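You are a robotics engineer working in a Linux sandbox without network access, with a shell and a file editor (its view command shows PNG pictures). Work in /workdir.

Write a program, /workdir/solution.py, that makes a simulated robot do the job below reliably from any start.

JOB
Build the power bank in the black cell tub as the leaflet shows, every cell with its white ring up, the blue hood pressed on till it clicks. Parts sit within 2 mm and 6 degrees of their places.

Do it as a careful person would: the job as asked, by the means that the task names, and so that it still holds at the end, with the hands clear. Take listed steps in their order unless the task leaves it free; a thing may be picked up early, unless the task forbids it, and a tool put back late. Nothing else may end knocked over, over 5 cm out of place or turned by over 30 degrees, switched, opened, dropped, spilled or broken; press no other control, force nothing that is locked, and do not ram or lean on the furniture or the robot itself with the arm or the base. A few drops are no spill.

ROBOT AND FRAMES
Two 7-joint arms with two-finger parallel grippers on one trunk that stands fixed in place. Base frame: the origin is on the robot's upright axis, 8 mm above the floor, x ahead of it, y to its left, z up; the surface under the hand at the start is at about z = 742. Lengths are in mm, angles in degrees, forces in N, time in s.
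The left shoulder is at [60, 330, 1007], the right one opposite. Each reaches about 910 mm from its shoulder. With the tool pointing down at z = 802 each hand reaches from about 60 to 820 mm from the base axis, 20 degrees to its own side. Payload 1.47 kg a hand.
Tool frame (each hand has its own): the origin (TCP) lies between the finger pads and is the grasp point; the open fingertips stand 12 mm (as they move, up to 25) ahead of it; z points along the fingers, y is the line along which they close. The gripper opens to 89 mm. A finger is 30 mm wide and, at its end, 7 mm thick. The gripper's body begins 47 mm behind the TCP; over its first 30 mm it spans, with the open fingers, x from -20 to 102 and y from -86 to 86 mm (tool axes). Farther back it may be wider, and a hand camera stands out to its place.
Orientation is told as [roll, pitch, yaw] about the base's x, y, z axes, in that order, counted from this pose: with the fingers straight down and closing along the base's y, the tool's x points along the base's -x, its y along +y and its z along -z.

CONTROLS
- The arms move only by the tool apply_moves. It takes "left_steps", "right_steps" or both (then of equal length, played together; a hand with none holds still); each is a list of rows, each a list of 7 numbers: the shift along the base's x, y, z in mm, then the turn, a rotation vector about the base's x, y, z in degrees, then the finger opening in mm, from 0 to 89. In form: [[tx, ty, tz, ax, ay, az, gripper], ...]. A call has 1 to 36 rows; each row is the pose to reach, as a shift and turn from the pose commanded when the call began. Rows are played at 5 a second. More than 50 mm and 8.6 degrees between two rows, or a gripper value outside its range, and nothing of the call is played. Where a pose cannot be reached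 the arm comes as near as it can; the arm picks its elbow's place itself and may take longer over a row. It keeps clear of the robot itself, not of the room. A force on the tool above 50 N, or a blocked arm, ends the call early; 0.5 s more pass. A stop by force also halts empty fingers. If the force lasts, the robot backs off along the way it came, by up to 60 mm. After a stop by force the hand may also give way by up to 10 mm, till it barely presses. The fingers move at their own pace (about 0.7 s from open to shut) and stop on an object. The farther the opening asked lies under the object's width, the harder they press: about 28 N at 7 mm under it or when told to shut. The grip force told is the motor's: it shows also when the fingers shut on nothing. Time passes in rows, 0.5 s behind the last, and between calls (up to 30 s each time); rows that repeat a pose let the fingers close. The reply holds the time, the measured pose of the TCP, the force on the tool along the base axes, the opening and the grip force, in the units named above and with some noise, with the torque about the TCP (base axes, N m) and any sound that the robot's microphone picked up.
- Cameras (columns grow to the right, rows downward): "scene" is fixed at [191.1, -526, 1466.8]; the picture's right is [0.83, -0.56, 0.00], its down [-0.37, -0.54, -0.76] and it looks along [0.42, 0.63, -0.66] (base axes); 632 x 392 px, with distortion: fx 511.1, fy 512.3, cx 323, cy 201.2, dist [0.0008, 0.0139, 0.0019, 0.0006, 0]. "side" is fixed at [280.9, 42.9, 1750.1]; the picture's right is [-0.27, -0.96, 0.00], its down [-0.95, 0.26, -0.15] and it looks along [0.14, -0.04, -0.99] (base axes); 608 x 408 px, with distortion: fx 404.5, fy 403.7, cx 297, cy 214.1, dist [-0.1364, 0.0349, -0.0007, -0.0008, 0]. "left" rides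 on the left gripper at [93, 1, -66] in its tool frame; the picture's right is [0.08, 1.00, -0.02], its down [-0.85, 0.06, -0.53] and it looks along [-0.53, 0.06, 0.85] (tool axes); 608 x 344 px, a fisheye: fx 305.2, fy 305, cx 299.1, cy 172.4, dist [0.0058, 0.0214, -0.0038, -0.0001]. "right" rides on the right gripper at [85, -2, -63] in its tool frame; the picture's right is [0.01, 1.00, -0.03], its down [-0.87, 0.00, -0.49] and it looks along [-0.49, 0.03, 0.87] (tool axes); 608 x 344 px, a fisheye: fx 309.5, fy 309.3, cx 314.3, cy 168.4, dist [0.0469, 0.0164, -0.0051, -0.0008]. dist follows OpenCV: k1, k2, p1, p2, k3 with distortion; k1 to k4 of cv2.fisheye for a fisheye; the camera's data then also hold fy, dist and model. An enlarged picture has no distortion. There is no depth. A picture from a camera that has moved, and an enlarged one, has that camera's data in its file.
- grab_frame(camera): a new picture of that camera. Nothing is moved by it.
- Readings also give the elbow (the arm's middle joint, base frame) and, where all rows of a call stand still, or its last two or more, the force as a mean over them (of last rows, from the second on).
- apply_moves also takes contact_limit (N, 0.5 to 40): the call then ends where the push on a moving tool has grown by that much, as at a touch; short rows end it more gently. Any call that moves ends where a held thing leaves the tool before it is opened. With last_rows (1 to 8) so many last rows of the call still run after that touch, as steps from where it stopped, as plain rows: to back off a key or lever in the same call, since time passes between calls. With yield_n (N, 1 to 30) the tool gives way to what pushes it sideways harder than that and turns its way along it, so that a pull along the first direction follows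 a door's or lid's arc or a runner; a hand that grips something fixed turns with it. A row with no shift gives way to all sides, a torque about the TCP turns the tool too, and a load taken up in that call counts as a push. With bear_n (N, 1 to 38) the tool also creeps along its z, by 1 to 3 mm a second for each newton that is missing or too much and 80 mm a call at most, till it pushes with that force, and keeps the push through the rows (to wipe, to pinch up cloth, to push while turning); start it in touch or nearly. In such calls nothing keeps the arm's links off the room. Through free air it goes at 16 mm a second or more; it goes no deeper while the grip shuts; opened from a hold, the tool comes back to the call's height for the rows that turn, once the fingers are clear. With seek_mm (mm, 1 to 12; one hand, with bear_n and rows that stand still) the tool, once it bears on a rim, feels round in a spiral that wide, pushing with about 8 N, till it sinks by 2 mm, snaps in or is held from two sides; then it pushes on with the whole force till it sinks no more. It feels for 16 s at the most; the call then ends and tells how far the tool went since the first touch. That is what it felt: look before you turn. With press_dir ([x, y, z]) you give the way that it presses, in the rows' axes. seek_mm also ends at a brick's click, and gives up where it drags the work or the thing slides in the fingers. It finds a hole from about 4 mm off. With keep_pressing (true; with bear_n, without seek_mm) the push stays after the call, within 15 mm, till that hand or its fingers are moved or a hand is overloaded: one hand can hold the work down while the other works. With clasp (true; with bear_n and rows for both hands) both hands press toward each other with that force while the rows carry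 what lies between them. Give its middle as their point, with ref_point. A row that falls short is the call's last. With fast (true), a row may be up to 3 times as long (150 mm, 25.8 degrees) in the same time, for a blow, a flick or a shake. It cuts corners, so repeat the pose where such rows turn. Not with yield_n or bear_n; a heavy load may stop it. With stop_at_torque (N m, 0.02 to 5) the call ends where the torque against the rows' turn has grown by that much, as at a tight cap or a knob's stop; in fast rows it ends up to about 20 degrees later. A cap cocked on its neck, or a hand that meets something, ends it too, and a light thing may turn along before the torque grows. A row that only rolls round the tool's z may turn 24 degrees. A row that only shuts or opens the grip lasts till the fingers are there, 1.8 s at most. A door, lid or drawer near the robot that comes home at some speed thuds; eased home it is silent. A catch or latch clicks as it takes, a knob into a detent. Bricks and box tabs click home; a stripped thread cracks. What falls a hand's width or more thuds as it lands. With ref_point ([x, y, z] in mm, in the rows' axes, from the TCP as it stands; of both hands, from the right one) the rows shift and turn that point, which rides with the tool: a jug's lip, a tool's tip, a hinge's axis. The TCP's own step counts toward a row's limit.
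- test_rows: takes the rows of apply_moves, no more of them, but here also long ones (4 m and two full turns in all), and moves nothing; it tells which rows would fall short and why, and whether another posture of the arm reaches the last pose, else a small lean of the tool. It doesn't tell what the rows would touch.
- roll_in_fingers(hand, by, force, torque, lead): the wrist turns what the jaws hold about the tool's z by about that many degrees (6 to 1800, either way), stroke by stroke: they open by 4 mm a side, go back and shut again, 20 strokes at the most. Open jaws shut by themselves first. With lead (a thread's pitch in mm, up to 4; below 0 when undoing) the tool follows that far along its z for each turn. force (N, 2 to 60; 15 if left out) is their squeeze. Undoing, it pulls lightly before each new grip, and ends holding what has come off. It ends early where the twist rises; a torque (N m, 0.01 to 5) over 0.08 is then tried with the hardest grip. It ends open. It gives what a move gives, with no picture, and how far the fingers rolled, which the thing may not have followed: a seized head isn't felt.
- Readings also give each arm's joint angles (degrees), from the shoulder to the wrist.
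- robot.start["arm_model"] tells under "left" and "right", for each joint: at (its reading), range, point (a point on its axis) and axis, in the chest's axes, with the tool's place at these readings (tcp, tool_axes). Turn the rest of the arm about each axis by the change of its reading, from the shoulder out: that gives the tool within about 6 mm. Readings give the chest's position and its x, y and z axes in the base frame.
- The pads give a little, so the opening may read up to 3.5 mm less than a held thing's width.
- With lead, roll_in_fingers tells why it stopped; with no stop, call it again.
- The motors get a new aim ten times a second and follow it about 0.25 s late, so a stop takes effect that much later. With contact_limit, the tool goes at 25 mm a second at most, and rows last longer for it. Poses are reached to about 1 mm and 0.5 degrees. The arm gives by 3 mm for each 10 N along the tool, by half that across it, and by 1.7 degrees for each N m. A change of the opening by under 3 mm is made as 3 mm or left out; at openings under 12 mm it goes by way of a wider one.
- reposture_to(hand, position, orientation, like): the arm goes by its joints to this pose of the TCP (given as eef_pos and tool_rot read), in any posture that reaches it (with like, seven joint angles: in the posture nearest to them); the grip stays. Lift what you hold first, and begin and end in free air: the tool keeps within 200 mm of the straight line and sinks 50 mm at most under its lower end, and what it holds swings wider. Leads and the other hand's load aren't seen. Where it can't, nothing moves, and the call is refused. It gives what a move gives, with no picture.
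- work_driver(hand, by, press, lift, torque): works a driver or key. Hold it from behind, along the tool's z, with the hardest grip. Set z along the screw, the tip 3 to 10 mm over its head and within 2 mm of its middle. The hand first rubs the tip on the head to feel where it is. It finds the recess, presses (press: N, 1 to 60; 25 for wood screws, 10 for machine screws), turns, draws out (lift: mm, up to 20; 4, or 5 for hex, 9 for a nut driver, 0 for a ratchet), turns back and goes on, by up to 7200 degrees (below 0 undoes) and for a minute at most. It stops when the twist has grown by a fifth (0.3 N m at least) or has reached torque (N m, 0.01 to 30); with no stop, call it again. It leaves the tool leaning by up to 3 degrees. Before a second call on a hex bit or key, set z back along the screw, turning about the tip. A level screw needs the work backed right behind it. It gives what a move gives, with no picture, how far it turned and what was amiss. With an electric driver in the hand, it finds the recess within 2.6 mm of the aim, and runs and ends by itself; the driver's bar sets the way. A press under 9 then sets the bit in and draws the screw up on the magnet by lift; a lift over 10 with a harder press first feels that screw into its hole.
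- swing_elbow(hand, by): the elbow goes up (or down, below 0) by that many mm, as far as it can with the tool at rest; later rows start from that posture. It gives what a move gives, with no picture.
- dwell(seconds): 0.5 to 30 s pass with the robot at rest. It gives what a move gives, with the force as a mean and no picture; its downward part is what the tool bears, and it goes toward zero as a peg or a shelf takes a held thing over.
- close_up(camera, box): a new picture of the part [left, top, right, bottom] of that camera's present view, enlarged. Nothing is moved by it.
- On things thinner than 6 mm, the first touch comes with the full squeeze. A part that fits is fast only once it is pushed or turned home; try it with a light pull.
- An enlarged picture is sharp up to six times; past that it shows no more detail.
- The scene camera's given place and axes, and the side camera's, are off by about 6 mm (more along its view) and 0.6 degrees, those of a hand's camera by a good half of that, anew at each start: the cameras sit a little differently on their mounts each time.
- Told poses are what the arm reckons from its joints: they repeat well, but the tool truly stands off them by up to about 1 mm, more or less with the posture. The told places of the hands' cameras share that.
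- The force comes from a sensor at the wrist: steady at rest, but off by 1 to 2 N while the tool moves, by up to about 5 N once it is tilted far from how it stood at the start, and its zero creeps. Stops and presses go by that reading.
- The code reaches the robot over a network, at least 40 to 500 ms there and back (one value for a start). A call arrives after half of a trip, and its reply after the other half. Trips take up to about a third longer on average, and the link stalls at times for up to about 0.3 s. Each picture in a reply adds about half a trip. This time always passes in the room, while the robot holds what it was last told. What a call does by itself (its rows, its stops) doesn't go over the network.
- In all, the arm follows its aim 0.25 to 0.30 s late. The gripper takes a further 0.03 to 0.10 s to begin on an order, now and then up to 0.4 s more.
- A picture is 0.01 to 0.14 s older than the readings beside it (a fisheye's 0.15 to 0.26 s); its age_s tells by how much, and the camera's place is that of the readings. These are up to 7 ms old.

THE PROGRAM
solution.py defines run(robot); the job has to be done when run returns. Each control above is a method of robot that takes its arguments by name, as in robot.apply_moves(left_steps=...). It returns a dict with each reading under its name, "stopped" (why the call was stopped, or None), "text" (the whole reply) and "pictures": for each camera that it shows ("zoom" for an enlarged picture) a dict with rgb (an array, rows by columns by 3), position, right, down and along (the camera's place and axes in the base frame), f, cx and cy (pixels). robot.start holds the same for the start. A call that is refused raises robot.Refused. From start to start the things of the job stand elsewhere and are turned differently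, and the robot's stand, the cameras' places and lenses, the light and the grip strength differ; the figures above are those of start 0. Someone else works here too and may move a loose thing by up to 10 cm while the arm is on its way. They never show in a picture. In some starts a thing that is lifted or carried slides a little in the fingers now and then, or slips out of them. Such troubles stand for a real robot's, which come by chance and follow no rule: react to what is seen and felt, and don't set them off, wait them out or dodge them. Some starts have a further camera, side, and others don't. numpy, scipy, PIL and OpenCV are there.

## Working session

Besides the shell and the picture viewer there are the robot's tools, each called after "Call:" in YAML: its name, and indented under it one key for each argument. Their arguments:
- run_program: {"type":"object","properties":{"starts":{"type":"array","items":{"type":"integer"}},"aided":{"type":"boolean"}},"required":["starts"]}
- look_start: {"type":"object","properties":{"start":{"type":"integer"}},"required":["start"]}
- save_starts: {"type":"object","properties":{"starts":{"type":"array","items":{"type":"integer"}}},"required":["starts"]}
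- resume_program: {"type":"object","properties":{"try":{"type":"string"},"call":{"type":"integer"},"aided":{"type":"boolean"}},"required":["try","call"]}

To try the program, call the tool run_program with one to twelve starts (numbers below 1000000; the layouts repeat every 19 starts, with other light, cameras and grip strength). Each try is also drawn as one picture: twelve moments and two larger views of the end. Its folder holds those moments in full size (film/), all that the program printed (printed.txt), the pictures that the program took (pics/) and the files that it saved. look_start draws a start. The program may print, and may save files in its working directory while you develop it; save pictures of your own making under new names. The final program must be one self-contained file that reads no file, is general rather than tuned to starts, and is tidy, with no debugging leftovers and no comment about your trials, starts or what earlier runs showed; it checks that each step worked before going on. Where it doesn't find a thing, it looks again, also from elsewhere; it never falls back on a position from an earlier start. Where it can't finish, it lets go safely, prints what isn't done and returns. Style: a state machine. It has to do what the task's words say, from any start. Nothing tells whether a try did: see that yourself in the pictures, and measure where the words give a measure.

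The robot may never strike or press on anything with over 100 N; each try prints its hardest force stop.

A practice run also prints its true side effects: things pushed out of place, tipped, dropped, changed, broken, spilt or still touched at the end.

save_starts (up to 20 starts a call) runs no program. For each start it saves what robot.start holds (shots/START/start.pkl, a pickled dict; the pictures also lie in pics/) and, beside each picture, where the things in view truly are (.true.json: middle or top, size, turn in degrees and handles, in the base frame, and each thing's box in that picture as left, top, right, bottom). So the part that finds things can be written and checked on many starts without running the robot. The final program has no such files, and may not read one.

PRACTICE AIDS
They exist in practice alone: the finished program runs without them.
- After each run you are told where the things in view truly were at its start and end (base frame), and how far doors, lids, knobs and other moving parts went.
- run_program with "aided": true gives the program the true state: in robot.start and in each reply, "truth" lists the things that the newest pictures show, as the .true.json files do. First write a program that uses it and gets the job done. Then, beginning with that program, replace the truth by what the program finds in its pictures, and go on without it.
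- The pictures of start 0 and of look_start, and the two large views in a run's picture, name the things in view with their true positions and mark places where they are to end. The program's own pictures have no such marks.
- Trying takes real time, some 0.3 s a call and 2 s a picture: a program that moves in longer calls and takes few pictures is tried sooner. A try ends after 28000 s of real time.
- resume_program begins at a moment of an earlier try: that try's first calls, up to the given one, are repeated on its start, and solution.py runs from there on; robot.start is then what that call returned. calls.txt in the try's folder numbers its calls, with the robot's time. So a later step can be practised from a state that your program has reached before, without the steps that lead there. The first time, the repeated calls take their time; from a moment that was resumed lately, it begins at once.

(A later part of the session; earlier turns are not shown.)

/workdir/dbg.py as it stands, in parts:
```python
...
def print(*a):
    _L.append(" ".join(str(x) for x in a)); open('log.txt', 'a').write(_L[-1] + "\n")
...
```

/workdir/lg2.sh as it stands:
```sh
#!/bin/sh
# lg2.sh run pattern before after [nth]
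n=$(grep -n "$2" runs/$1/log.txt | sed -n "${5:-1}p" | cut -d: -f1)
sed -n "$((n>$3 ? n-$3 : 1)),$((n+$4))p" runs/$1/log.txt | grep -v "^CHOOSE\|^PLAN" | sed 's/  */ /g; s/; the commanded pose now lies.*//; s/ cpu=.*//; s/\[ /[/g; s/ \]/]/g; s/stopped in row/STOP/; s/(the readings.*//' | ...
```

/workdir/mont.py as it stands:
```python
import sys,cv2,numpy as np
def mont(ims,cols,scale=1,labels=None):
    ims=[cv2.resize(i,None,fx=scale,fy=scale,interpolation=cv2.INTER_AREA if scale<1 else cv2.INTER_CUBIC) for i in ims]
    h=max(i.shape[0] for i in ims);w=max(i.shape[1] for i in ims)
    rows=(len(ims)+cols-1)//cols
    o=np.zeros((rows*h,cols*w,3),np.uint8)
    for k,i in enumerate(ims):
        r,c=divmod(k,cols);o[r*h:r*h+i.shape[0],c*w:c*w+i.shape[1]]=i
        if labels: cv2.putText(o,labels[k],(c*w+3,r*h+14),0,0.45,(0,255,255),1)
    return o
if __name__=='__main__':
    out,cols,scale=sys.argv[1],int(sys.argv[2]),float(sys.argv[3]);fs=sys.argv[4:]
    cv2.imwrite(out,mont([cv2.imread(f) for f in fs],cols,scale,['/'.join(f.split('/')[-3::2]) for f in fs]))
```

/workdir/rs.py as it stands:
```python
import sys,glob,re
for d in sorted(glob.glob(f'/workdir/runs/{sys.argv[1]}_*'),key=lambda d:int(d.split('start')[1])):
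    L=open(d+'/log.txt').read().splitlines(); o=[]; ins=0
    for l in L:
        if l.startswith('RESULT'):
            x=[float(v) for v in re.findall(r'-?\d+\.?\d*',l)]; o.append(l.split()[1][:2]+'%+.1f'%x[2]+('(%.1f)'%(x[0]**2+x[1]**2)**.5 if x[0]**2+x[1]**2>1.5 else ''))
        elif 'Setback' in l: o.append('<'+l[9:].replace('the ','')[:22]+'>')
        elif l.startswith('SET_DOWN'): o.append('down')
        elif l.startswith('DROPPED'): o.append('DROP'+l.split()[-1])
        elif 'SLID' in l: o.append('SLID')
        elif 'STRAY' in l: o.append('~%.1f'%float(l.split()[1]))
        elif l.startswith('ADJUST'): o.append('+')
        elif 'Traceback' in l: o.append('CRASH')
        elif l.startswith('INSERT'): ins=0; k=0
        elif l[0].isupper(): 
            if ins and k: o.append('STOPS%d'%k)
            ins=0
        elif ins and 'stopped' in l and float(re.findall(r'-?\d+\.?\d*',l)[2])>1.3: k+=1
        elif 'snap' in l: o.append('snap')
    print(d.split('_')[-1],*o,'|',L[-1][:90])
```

```bash
cd /workdir; python rs.py 026
```

```text
start15 ce+0.3 DROP0 <cell slipped out of fi> <cell isn't where it wa> + + + + + + + + + + + + <cell didn't go in> + + + + + + + + + + + + <cell didn't go in> down + + + + + + + + + + + + <cell didn't go in> + + + + + + + + + + + + <cell didn't go in> down + + + + + + + + + + + + <cell didn't go in> + + + + + + + + + + + + <cell didn't go in> down + + + + + + + + + + + + <cell didn't go in> + + + + + + + + + + + + <cell didn't go in> down + + + + + + + + + + + + <cell didn't go in> + + + + + + + + + + + + <cell didn't go in> down + + + + + + + + + + + + <cell didn't go in> + + + + + + + + + + + + <cell didn't go in> down | Not done: cell, cell, cell, cell, cell, frame, board, gauge, button, hood - the cell didn'
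start16 ce-0.3 DROP-45 <cell slipped out of fi> ce-0.2 down ce-0.1 ce-0.3 + ce-0.9 ce+0.4 ~0.7 fr-0.0 ~2.2 <board doesn't sit in i> bo-2.6 ~0.5 bo-0.3 DROP0 <gauge slipped out of f> <no hand can bring gaug> <no hand can bring gaug> <no hand can bring gaug> <no hand can bring gaug> | Not done: gauge, button, hood - no hand can bring the gauge to its seat
start17 ce+1.0 ce-0.2 + + ce-2.0 ce-0.6 DROP0 <cell slipped out of fi> down <cell isn't where it wa> ce-1.0 down + + ce-0.4 DROP0 <frame slipped out of f> <frame isn't where it w> <no hand can bring fram> <frame isn't where it w> <frame isn't where it w> <fingers didn't get fra> <frame isn't where it w> <frame isn't where it w> <frame isn't where it w> <frame isn't where it w> <no hand can bring fram> | Not done: frame, board, gauge, button, hood - no hand can bring the frame to its seat
start18 ce+0.7 ce+0.6 + ce+0.3 ce+0.1 DROP0 <cell slipped out of fi> down down ce+0.0 ce+0.2 DROP0 <frame slipped out of f> ~1.7 fr-0.1 DROP45 <board slipped out of f> <board isn't where it w> ~0.4 bo-0.1 DROP0 <gauge slipped out of f> <no hand can bring gaug> <no hand can bring gaug> <no hand can bring gaug> <no hand can bring gaug> | Not done: gauge, button, hood - no hand can bring the gauge to its seat
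```

```bash
cd /workdir && W=130 ./lg2.sh 026_start15 'DROPPED' 0 42 | grep -v "hyp\|rec cell.* 0\.[0-3]" | sed 's/(right hand): touch//;s/(left hand): touch//'; echo; W=130 ./lg2.sh 026_start17 'DROPPED frame' 0 70 | grep -v "hyp\|^ mv\|rec .* 0\.[0-3]\|^SEARCH" | head -40; grep EXAMINED runs/026_start1[68]/log.txt | cut -c5-140 | sed -n '4,7p;$p'
```

```text
DROPPED cell [391. 65. 944.] 0
Setback: the cell slipped out of the fingers
RECOVER cell right t=238
SEARCH cell right t=241
 v27 rec cell[294. -377.] 0.43 161
 v30 rec cell[298. -282.] 0.43 174
 v32 rec cell[391. 36.] 0.93 44
 v33 rec cell[391. 36.] 0.60 118
EXAMINE cell left t=271
 v34 exa 0.95 275
 v35 exa 0.95 275
 EXAMINED [391.27 42.2 810.04] axis [-0.02 -0.52 0.86] true-est [-0.3 -0.2 1.] tilt 31
 left w18 final True [390. 19. 848.] lean [31. -1.] yaw 88 strain 0.0 [392. 38. 852.] lean [-0. 0.] yaw 177 strain 0.0
APPROACH cell left t=290
 v36 loc 0.97 121 [0.29 0.12 0.22] [0.01 -0. -0.]
 v37 loc 0.81 111 [-0.22 0.82 -0.5] [0.02 -0. 0.29]
 joint 0.89 [392.12 59.06 782.8] axis [-0.02 -0.52 0.86] yaw 87.85
GRASP cell left t=300
 mv [-0.65 0.21 -0.1] [0.18 -0.15 -0.19] F [0. 0.2 0.9] w 28.8 
 mv [-0.25 -0.19 0.1] [0.18 -0.15 -0.19] F [0. 0.1 0.8] w 28.8 4 
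 mv [-0.02 -0.17 0.39] [-0.22 0.14 -0.12] F [-0.1 0.1 0.9] w 17.6 
 mv [-0.25 0.11 -0.3] [-0.21 0.13 -0.14] F [-0.1 0.3 0.] w 17.6 
ALIGN cell left t=308
 v38 loc 0.70 486 [-0.43 -2.26 -1.69] [-0.03 0.04 2.05]
 v39 loc 0.57 426 [0.1 -0.06 0.32] [-0.01 0.01 -0.05]
 joint 0.58 [400.95 35.12 757.2] axis [0. 0. 1.] yaw 89.13
 v40 hold 0.38 154 [0.36 -1.77 0.22] [-1.9 -0.83 0.06]
 hold [0. 0. 0.] [0. 0. 0.] tilt 0 true-est [-0.5 -0.5 0.6] tilt 1
INSERT cell left t=319
 mv [0.44 0.28 75.29] [-0.18 -0.21 0.17] F [0.2 0. -1.1] w 17.6 
 mv [0.05 -0.03 29.28] [0.12 0.09 0.17] F [0.1 0. 0.6] w 17.6 4 
 mv [-0.25 -0.03 21.68] [0.12 0.09 0.17] F [0.4 -0.1 -0.4] w 17.6 4 
 mv [-0.25 -0.13 14.78] [0.12 0.09 0.17] F [0.4 0.1 -0.3] w 17.6 4 
 mv [-0.25 -0.13 14.78] [0.12 0.09 0.17] F [0.4 0.1 0.] w 22.3 

DROPPED frame [525. -159. 885.] 0
Setback: the frame slipped out of the fingers
RECOVER frame right t=662
 v85 rec frame[531. -145.] 0.50 126
 v95 rec frame[582. -132.] 0.55 119
 v96 rec frame[582. -132.] 0.53 217
EXAMINE frame left t=697
 v97 exa 0.00 0
 v98 exa 0.00 0
Setback: the frame isn't where it was
 v104 rec frame[532. -146.] 0.47 137
 v109 rec frame[542. -148.] 0.44 175
 v113 rec frame[589. -108.] 0.55 192
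 v114 rev 0.38 205 [9.04 -2.55 1.14] [-0.01 0.01 0.59]
 v115 rec hood[650. -7.] 0.81 186
EXAMINE frame right t=746
 v116 exa 0.45 97
 v117 exa 0.45 97
 EXAMINED [577.62 -114.94 770.86] axis [0.06 -0.08 -1.] true-est [-33.6 -37.1 0.1] tilt 43
Setback: no hand can bring the frame to its seat
EXAMINE frame right t=761
 v118 exa 0.17 356
 v119 exa 0.17 356
Setback: the frame isn't where it was
 v120 rec frame[532. -146.] 0.48 135
 v130 rec frame[578. -133.] 0.51 100
 v131 rec frame[578. -133.] 0.54 209
/026_start16/log.txt:  EXAMINED [ 389.31 -326.72  774.22] axis [-0.02 -0.23  0.97] true-est [-0.3 -0.3 -1.2] tilt 13
/026_start16/log.txt:  EXAMINED [ 547.39 -178.55  831.09] axis [-0.  0.  1.] true-est [-0.4 -0.5 -0.1] tilt 0
/026_start16/log.txt:  EXAMINED [ 438.77 -268.03  775.3 ] axis [ 0. -0.  1.] true-est [ 0.2  0.  -0.3] tilt 0
/026_start16/log.txt:  EXAMINED [ 488.9  -185.17  762.79] axis [ 0.55 -0.83  0.  ] true-est [ 0.1  0.2 -0.8] tilt 90
/026_start18/log.txt:  EXAMINED [616.07  70.17 746.39] axis [ 0.48  0.88 -0.  ] true-est [ 0.9 -0.2  0.6] tilt 90
```

```bash
cd /workdir && W=130 ./lg2.sh 026_start15 'v40 ' 0 50 | tail -n +8 | grep -v "hyp\|rec cell.* 0\.[0-3]\|^ mv" | head -24; grep -A3 "^EXAMINE gauge" runs/026_start1[68]/log.txt | grep " exa" | cut -c5-50| sed -n '3,4p;13,14p'; W=130 ./lg2.sh 026_start16 'EXAMINE board' 0 40 | grep -v "hyp"
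```

```text
CHECK cell left t=333
 v41 loc 0.27 127 [-9.07 3.01 0.83] [0.02 -0. 2.41]
Setback: the cell isn't where it was
SEARCH cell left t=335
 v42 rec cell[298. -282.] 0.43 175
 v44 rec cell[426. 35.] 0.67 117
 v45 rev 0.00 0
EXAMINE cell left t=343
 v46 exa 0.94 349
 v47 exa 0.94 349
 EXAMINED [409.52 35.77 817.] axis [-0.3 0.01 0.96] true-est [0.5 0.2 -0.] tilt 17
 left w18 final True [396. 36. 859.] lean [-1. -17.] yaw 121 strain 0.2 [392. 35. 852.] lean [-0. 0.] yaw 149 strain 0.0
APPROACH cell left t=365
 v48 loc 0.98 143 [0.54 0.39 0.1] [-0. -0.07 0.58]
 v49 loc 0.82 164 [0.01 0.43 -0.75] [0. -0.01 0.15]
 joint 0.89 [419.46 35.99 786.71] axis [-0.3 0.01 0.95] yaw -59.20
GRASP cell left t=375
ALIGN cell left t=383
 v50 loc 0.58 477 [-0.39 0.09 -0.18] [-0.05 0. 0.17]
 v51 loc 0.73 420 [-0.23 0.16 -0.95] [0.01 0.02 -0.03]
 joint 0.62 [400.94 35.34 757.49] axis [0. 0. 1.] yaw 89.32
 v52 hold 0.82 157 [-0.32 1.22 0.31] [0.52 0.13 0.05]
 hold [-0.7 -0.7 -0.3] [0.4 -0.4 -0.] tilt 0 true-est [0.7 -1.3 1.] tilt 0
INSERT cell left t=389
/026_start16/log.txt-   v126 exa 0.80 740
/026_start16/log.txt-   v127 exa 0.80 740
/026_start18/log.txt-   v112 exa 1.00 312
/026_start18/log.txt-   v113 exa 1.00 312
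EXAMINE board right t=586
 v102 exa 0.93 937
 v103 exa 0.93 937
 EXAMINED [389.31 -326.72 774.22] axis [-0.02 -0.23 0.97] true-est [-0.3 -0.3 -1.2] tilt 13
 right w6 final True [389. -321. 801.] lean [13. -1.] yaw 141 strain 0.1 [534. -182. 855.] lean [0. 0.] yaw -114 strain 0.0
APPROACH board right t=593
 v104 loc 0.86 481 [0.17 -0.49 0.44] [-0.01 0. -0.01]
 v105 loc 0.81 343 [0.46 0.13 -0.09] [-0.02 -0.02 0.03]
 joint 0.84 [389.44 -325.54 768.36] axis [-0.02 -0.23 0.97] yaw -37.97
GRASP board right t=606
 mv [-0.45 0.54 -0.49] [-0.14 -0.02 0.08] F [0. 0.2 -0.1] w 16.8 
 mv [-0.35 0.64 0.31] [-0.14 -0.02 0.08] F [0.2 0.3 -0.1] w 16.8 4 
 mv [-0.21 0.37 -0.72] [-0.13 -0.02 0.07] F [-0.1 0.2 -0.1] w 5.6 
 mv [0.15 -0.76 0.21] [-0.2 -0.1 0.08] F [0.1 0.2 -0.2] w 5.6 
ALIGN board right t=612
 v106 loc 1.00 318 [0.96 0.02 0.63] [-0.01 -0.02 0.08]
 v107 loc 0.96 114 [-0.04 0.56 0.51] [-0.02 0.02 -0.01]
 joint 0.92 [547.03 -179.36 757.93] axis [-0. 0. 1.] yaw 65.68
 v108 hold 0.90 233 [-0.28 -0.58 0.47] [0.37 -0.7 0.42]
 hold [-0.7 -0.1 -0.5] [-0.5 0.6 -0.4] tilt 1 true-est [0.6 0.4 -0.] tilt 0
INSERT board right t=620
 mv [0.51 0.11 16.55] [0.13 -0.24 -0.04] F [0.2 0.3 -0.3] w 5.6 
 mv [0.02 0.16 4.47] [0.03 -0.24 -0.04] F [0.2 0.1 -0.1] w 5.6 4 
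 mv [0.69 -0.58 0.05] [0.03 -0.04 -0.04] F [-0.1 0.3 2.8] w 5.6 4 
 mv [0.2 -0.26 -0.25] [0.03 -0.04 -0.14] F [0.4 0.4 2.7] w 5.6 
 mv [0.15 -0.39 -1.35] [0.03 -0.04 -0.14] F [0. 0.4 0.1] w 12.0 
 mv [-0.11 -0.07 15.55] [0.03 -0.04 -0.14] F [0.1 0.2 0.] w 12.0 
CHECK board right t=630
 v109 loc 0.75 241 [0.27 0.59 -0.32] [-0. -0. -0.16]
 v110 loc 0.84 347 [-0.04 -0.03 0.23] [-0. -0.01 -0.07]
 joint 0.92 [547.1 -179.53 822.74] axis [0. 0.01 1.] yaw 65.47
 STRAY 2.22
Setback: the board doesn't sit in its place
RESULT board [0.16 -0.08 -2.6] [-0.2 0.6 -0.2]
EXAMINE board right t=634
```

```bash
cd /workdir && python mont.py /tmp/m.png 5 0.5 runs/026_start15/v0{34,38,39,41,50}.jpg runs/026_start17/v{085,096,109,113,114}.jpg runs/026_start16/v{109,110,126}.jpg runs/026_start18/v112.jpg runs/026_start17/v118.jpg
```

```text
(no output)
```

View /tmp/m.png

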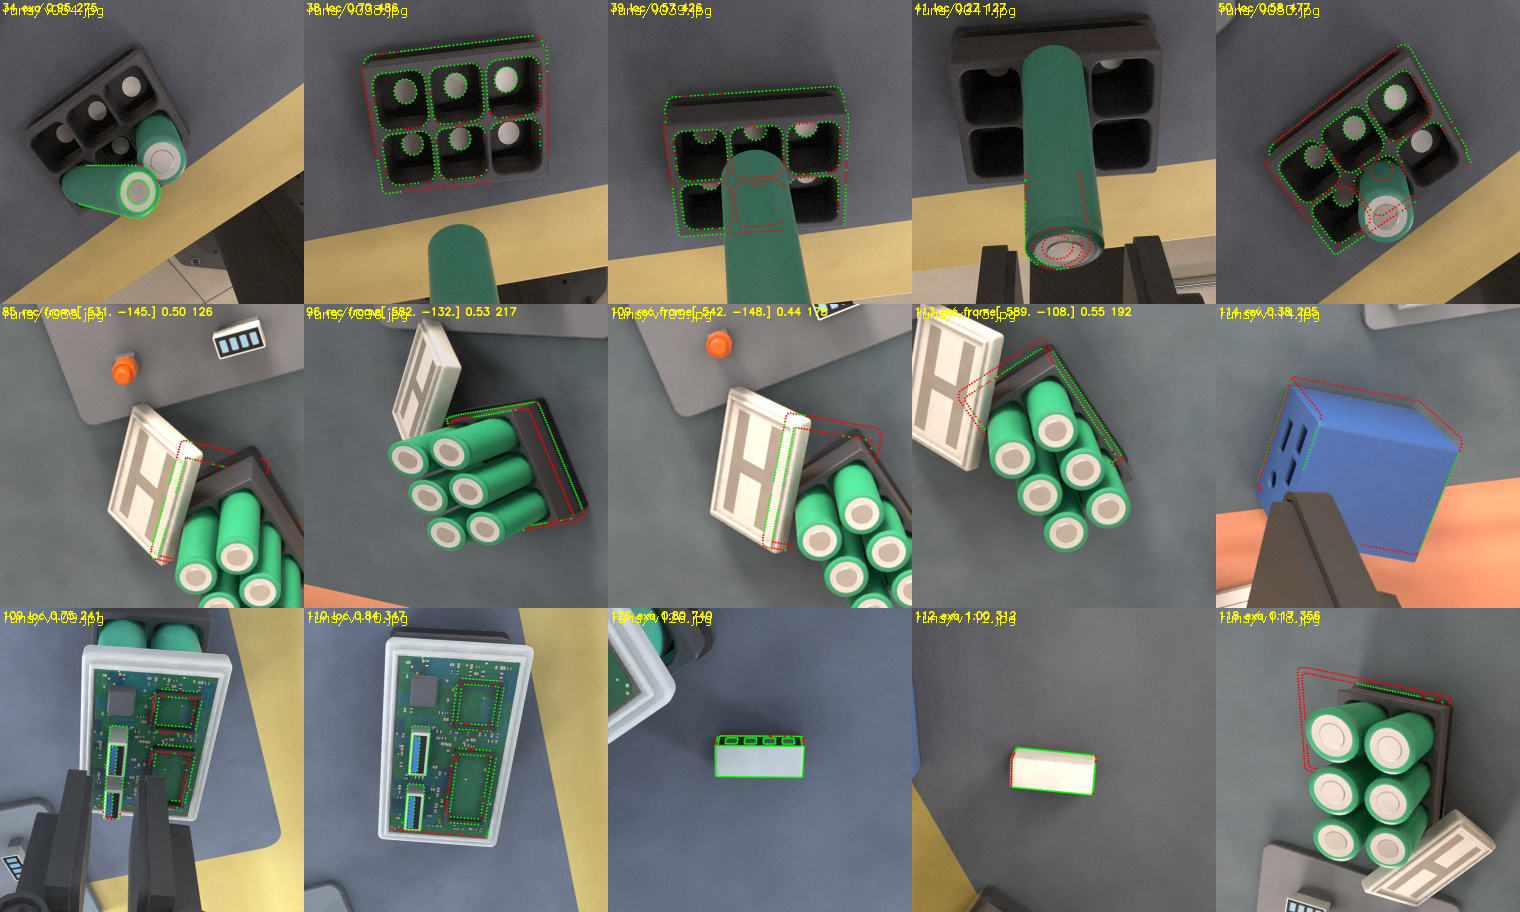

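```bash
cd /workdir && cat > sl.py <<'E'
import glob,re,sys
for d in sorted(glob.glob('runs/*/log.txt')):
    if int(d[5:8])<int(sys.argv[1]): continue
    L=open(d).read().splitlines()
    for i,l in enumerate(L):
        if 'slipped' in l and l.startswith('Setback') and not L[i-1].startswith('DROPPED'):
            st=[x.split()[0]+x.split()[3][1:] for x in L[:i+2] if re.match(r'[A-Z_]+ \w+ \w+ t=',x)][-3:]
            src=[re.sub(' +',' ',x.split(']')[0].split('[')[1]) for x in L[:i] if ' final ' in x][-1:]
            ex=[re.sub(' +',' ',x) for x in L[i:] if 'EXAMINED' in x][:1]
            print(d[5:-8],l.split()[2],*st,src,*[e.split('axis')[0]+e.split(']')[-1] for e in ex])
E
python sl.py 0
```

```text
009_start0 part APPROACH=264 GRASP=270 RECOVER=276 ['341. 95. 828.']
013_start0 part APPROACH=106 GRASP=117 RECOVER=122 ['438. 94. 828.']
013_start0 part GRASP=218 ALIGN=223 RECOVER=226 ['390. 94. 828.']
014_start3 frame GRASP=407 ALIGN=415 RECOVER=418 [' 367. -152. 772.']
014_start4 cell GRASP=133 ALIGN=140 RECOVER=142 ['625. 99. 844.']
019_start4 cell APPROACH=218 GRASP=225 RECOVER=231 ['673. 87. 844.']  EXAMINED [674.58 87.68 797.73]  tilt 0
019_start4 button GRASP=808 ALIGN=815 RECOVER=817 [' 508. -166. 806.']  EXAMINED [ 635.21 -380.66 764.76]  tilt 90
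019_start7 board GRASP=424 ALIGN=431 RECOVER=433 ['481. -95. 797.']  EXAMINED [469.36 -99.28 772.98]  tilt 0
022_start10 cell GRASP=124 ALIGN=132 RECOVER=133 ['441. 42. 829.']  EXAMINED [440.74 41.27 785.54]  tilt 0
022_start7 cell GRASP=248 ALIGN=255 RECOVER=257 ['534. 117. 834.']  EXAMINED [537.4 116.09 781.45]  tilt 90
025_start12 gauge GRASP=619 ALIGN=627 RECOVER=632 [' 472. -126. 787.']  EXAMINED [405.57 178.27 747.62]  tilt 0
025_start9 cell GRASP=266 ALIGN=274 RECOVER=277 ['578. 3. 835.']  EXAMINED [578.55 3.8 790.48]  tilt 0
025_start9 board APPROACH=626 GRASP=638 RECOVER=647 [' 516. -254. 796.']
```

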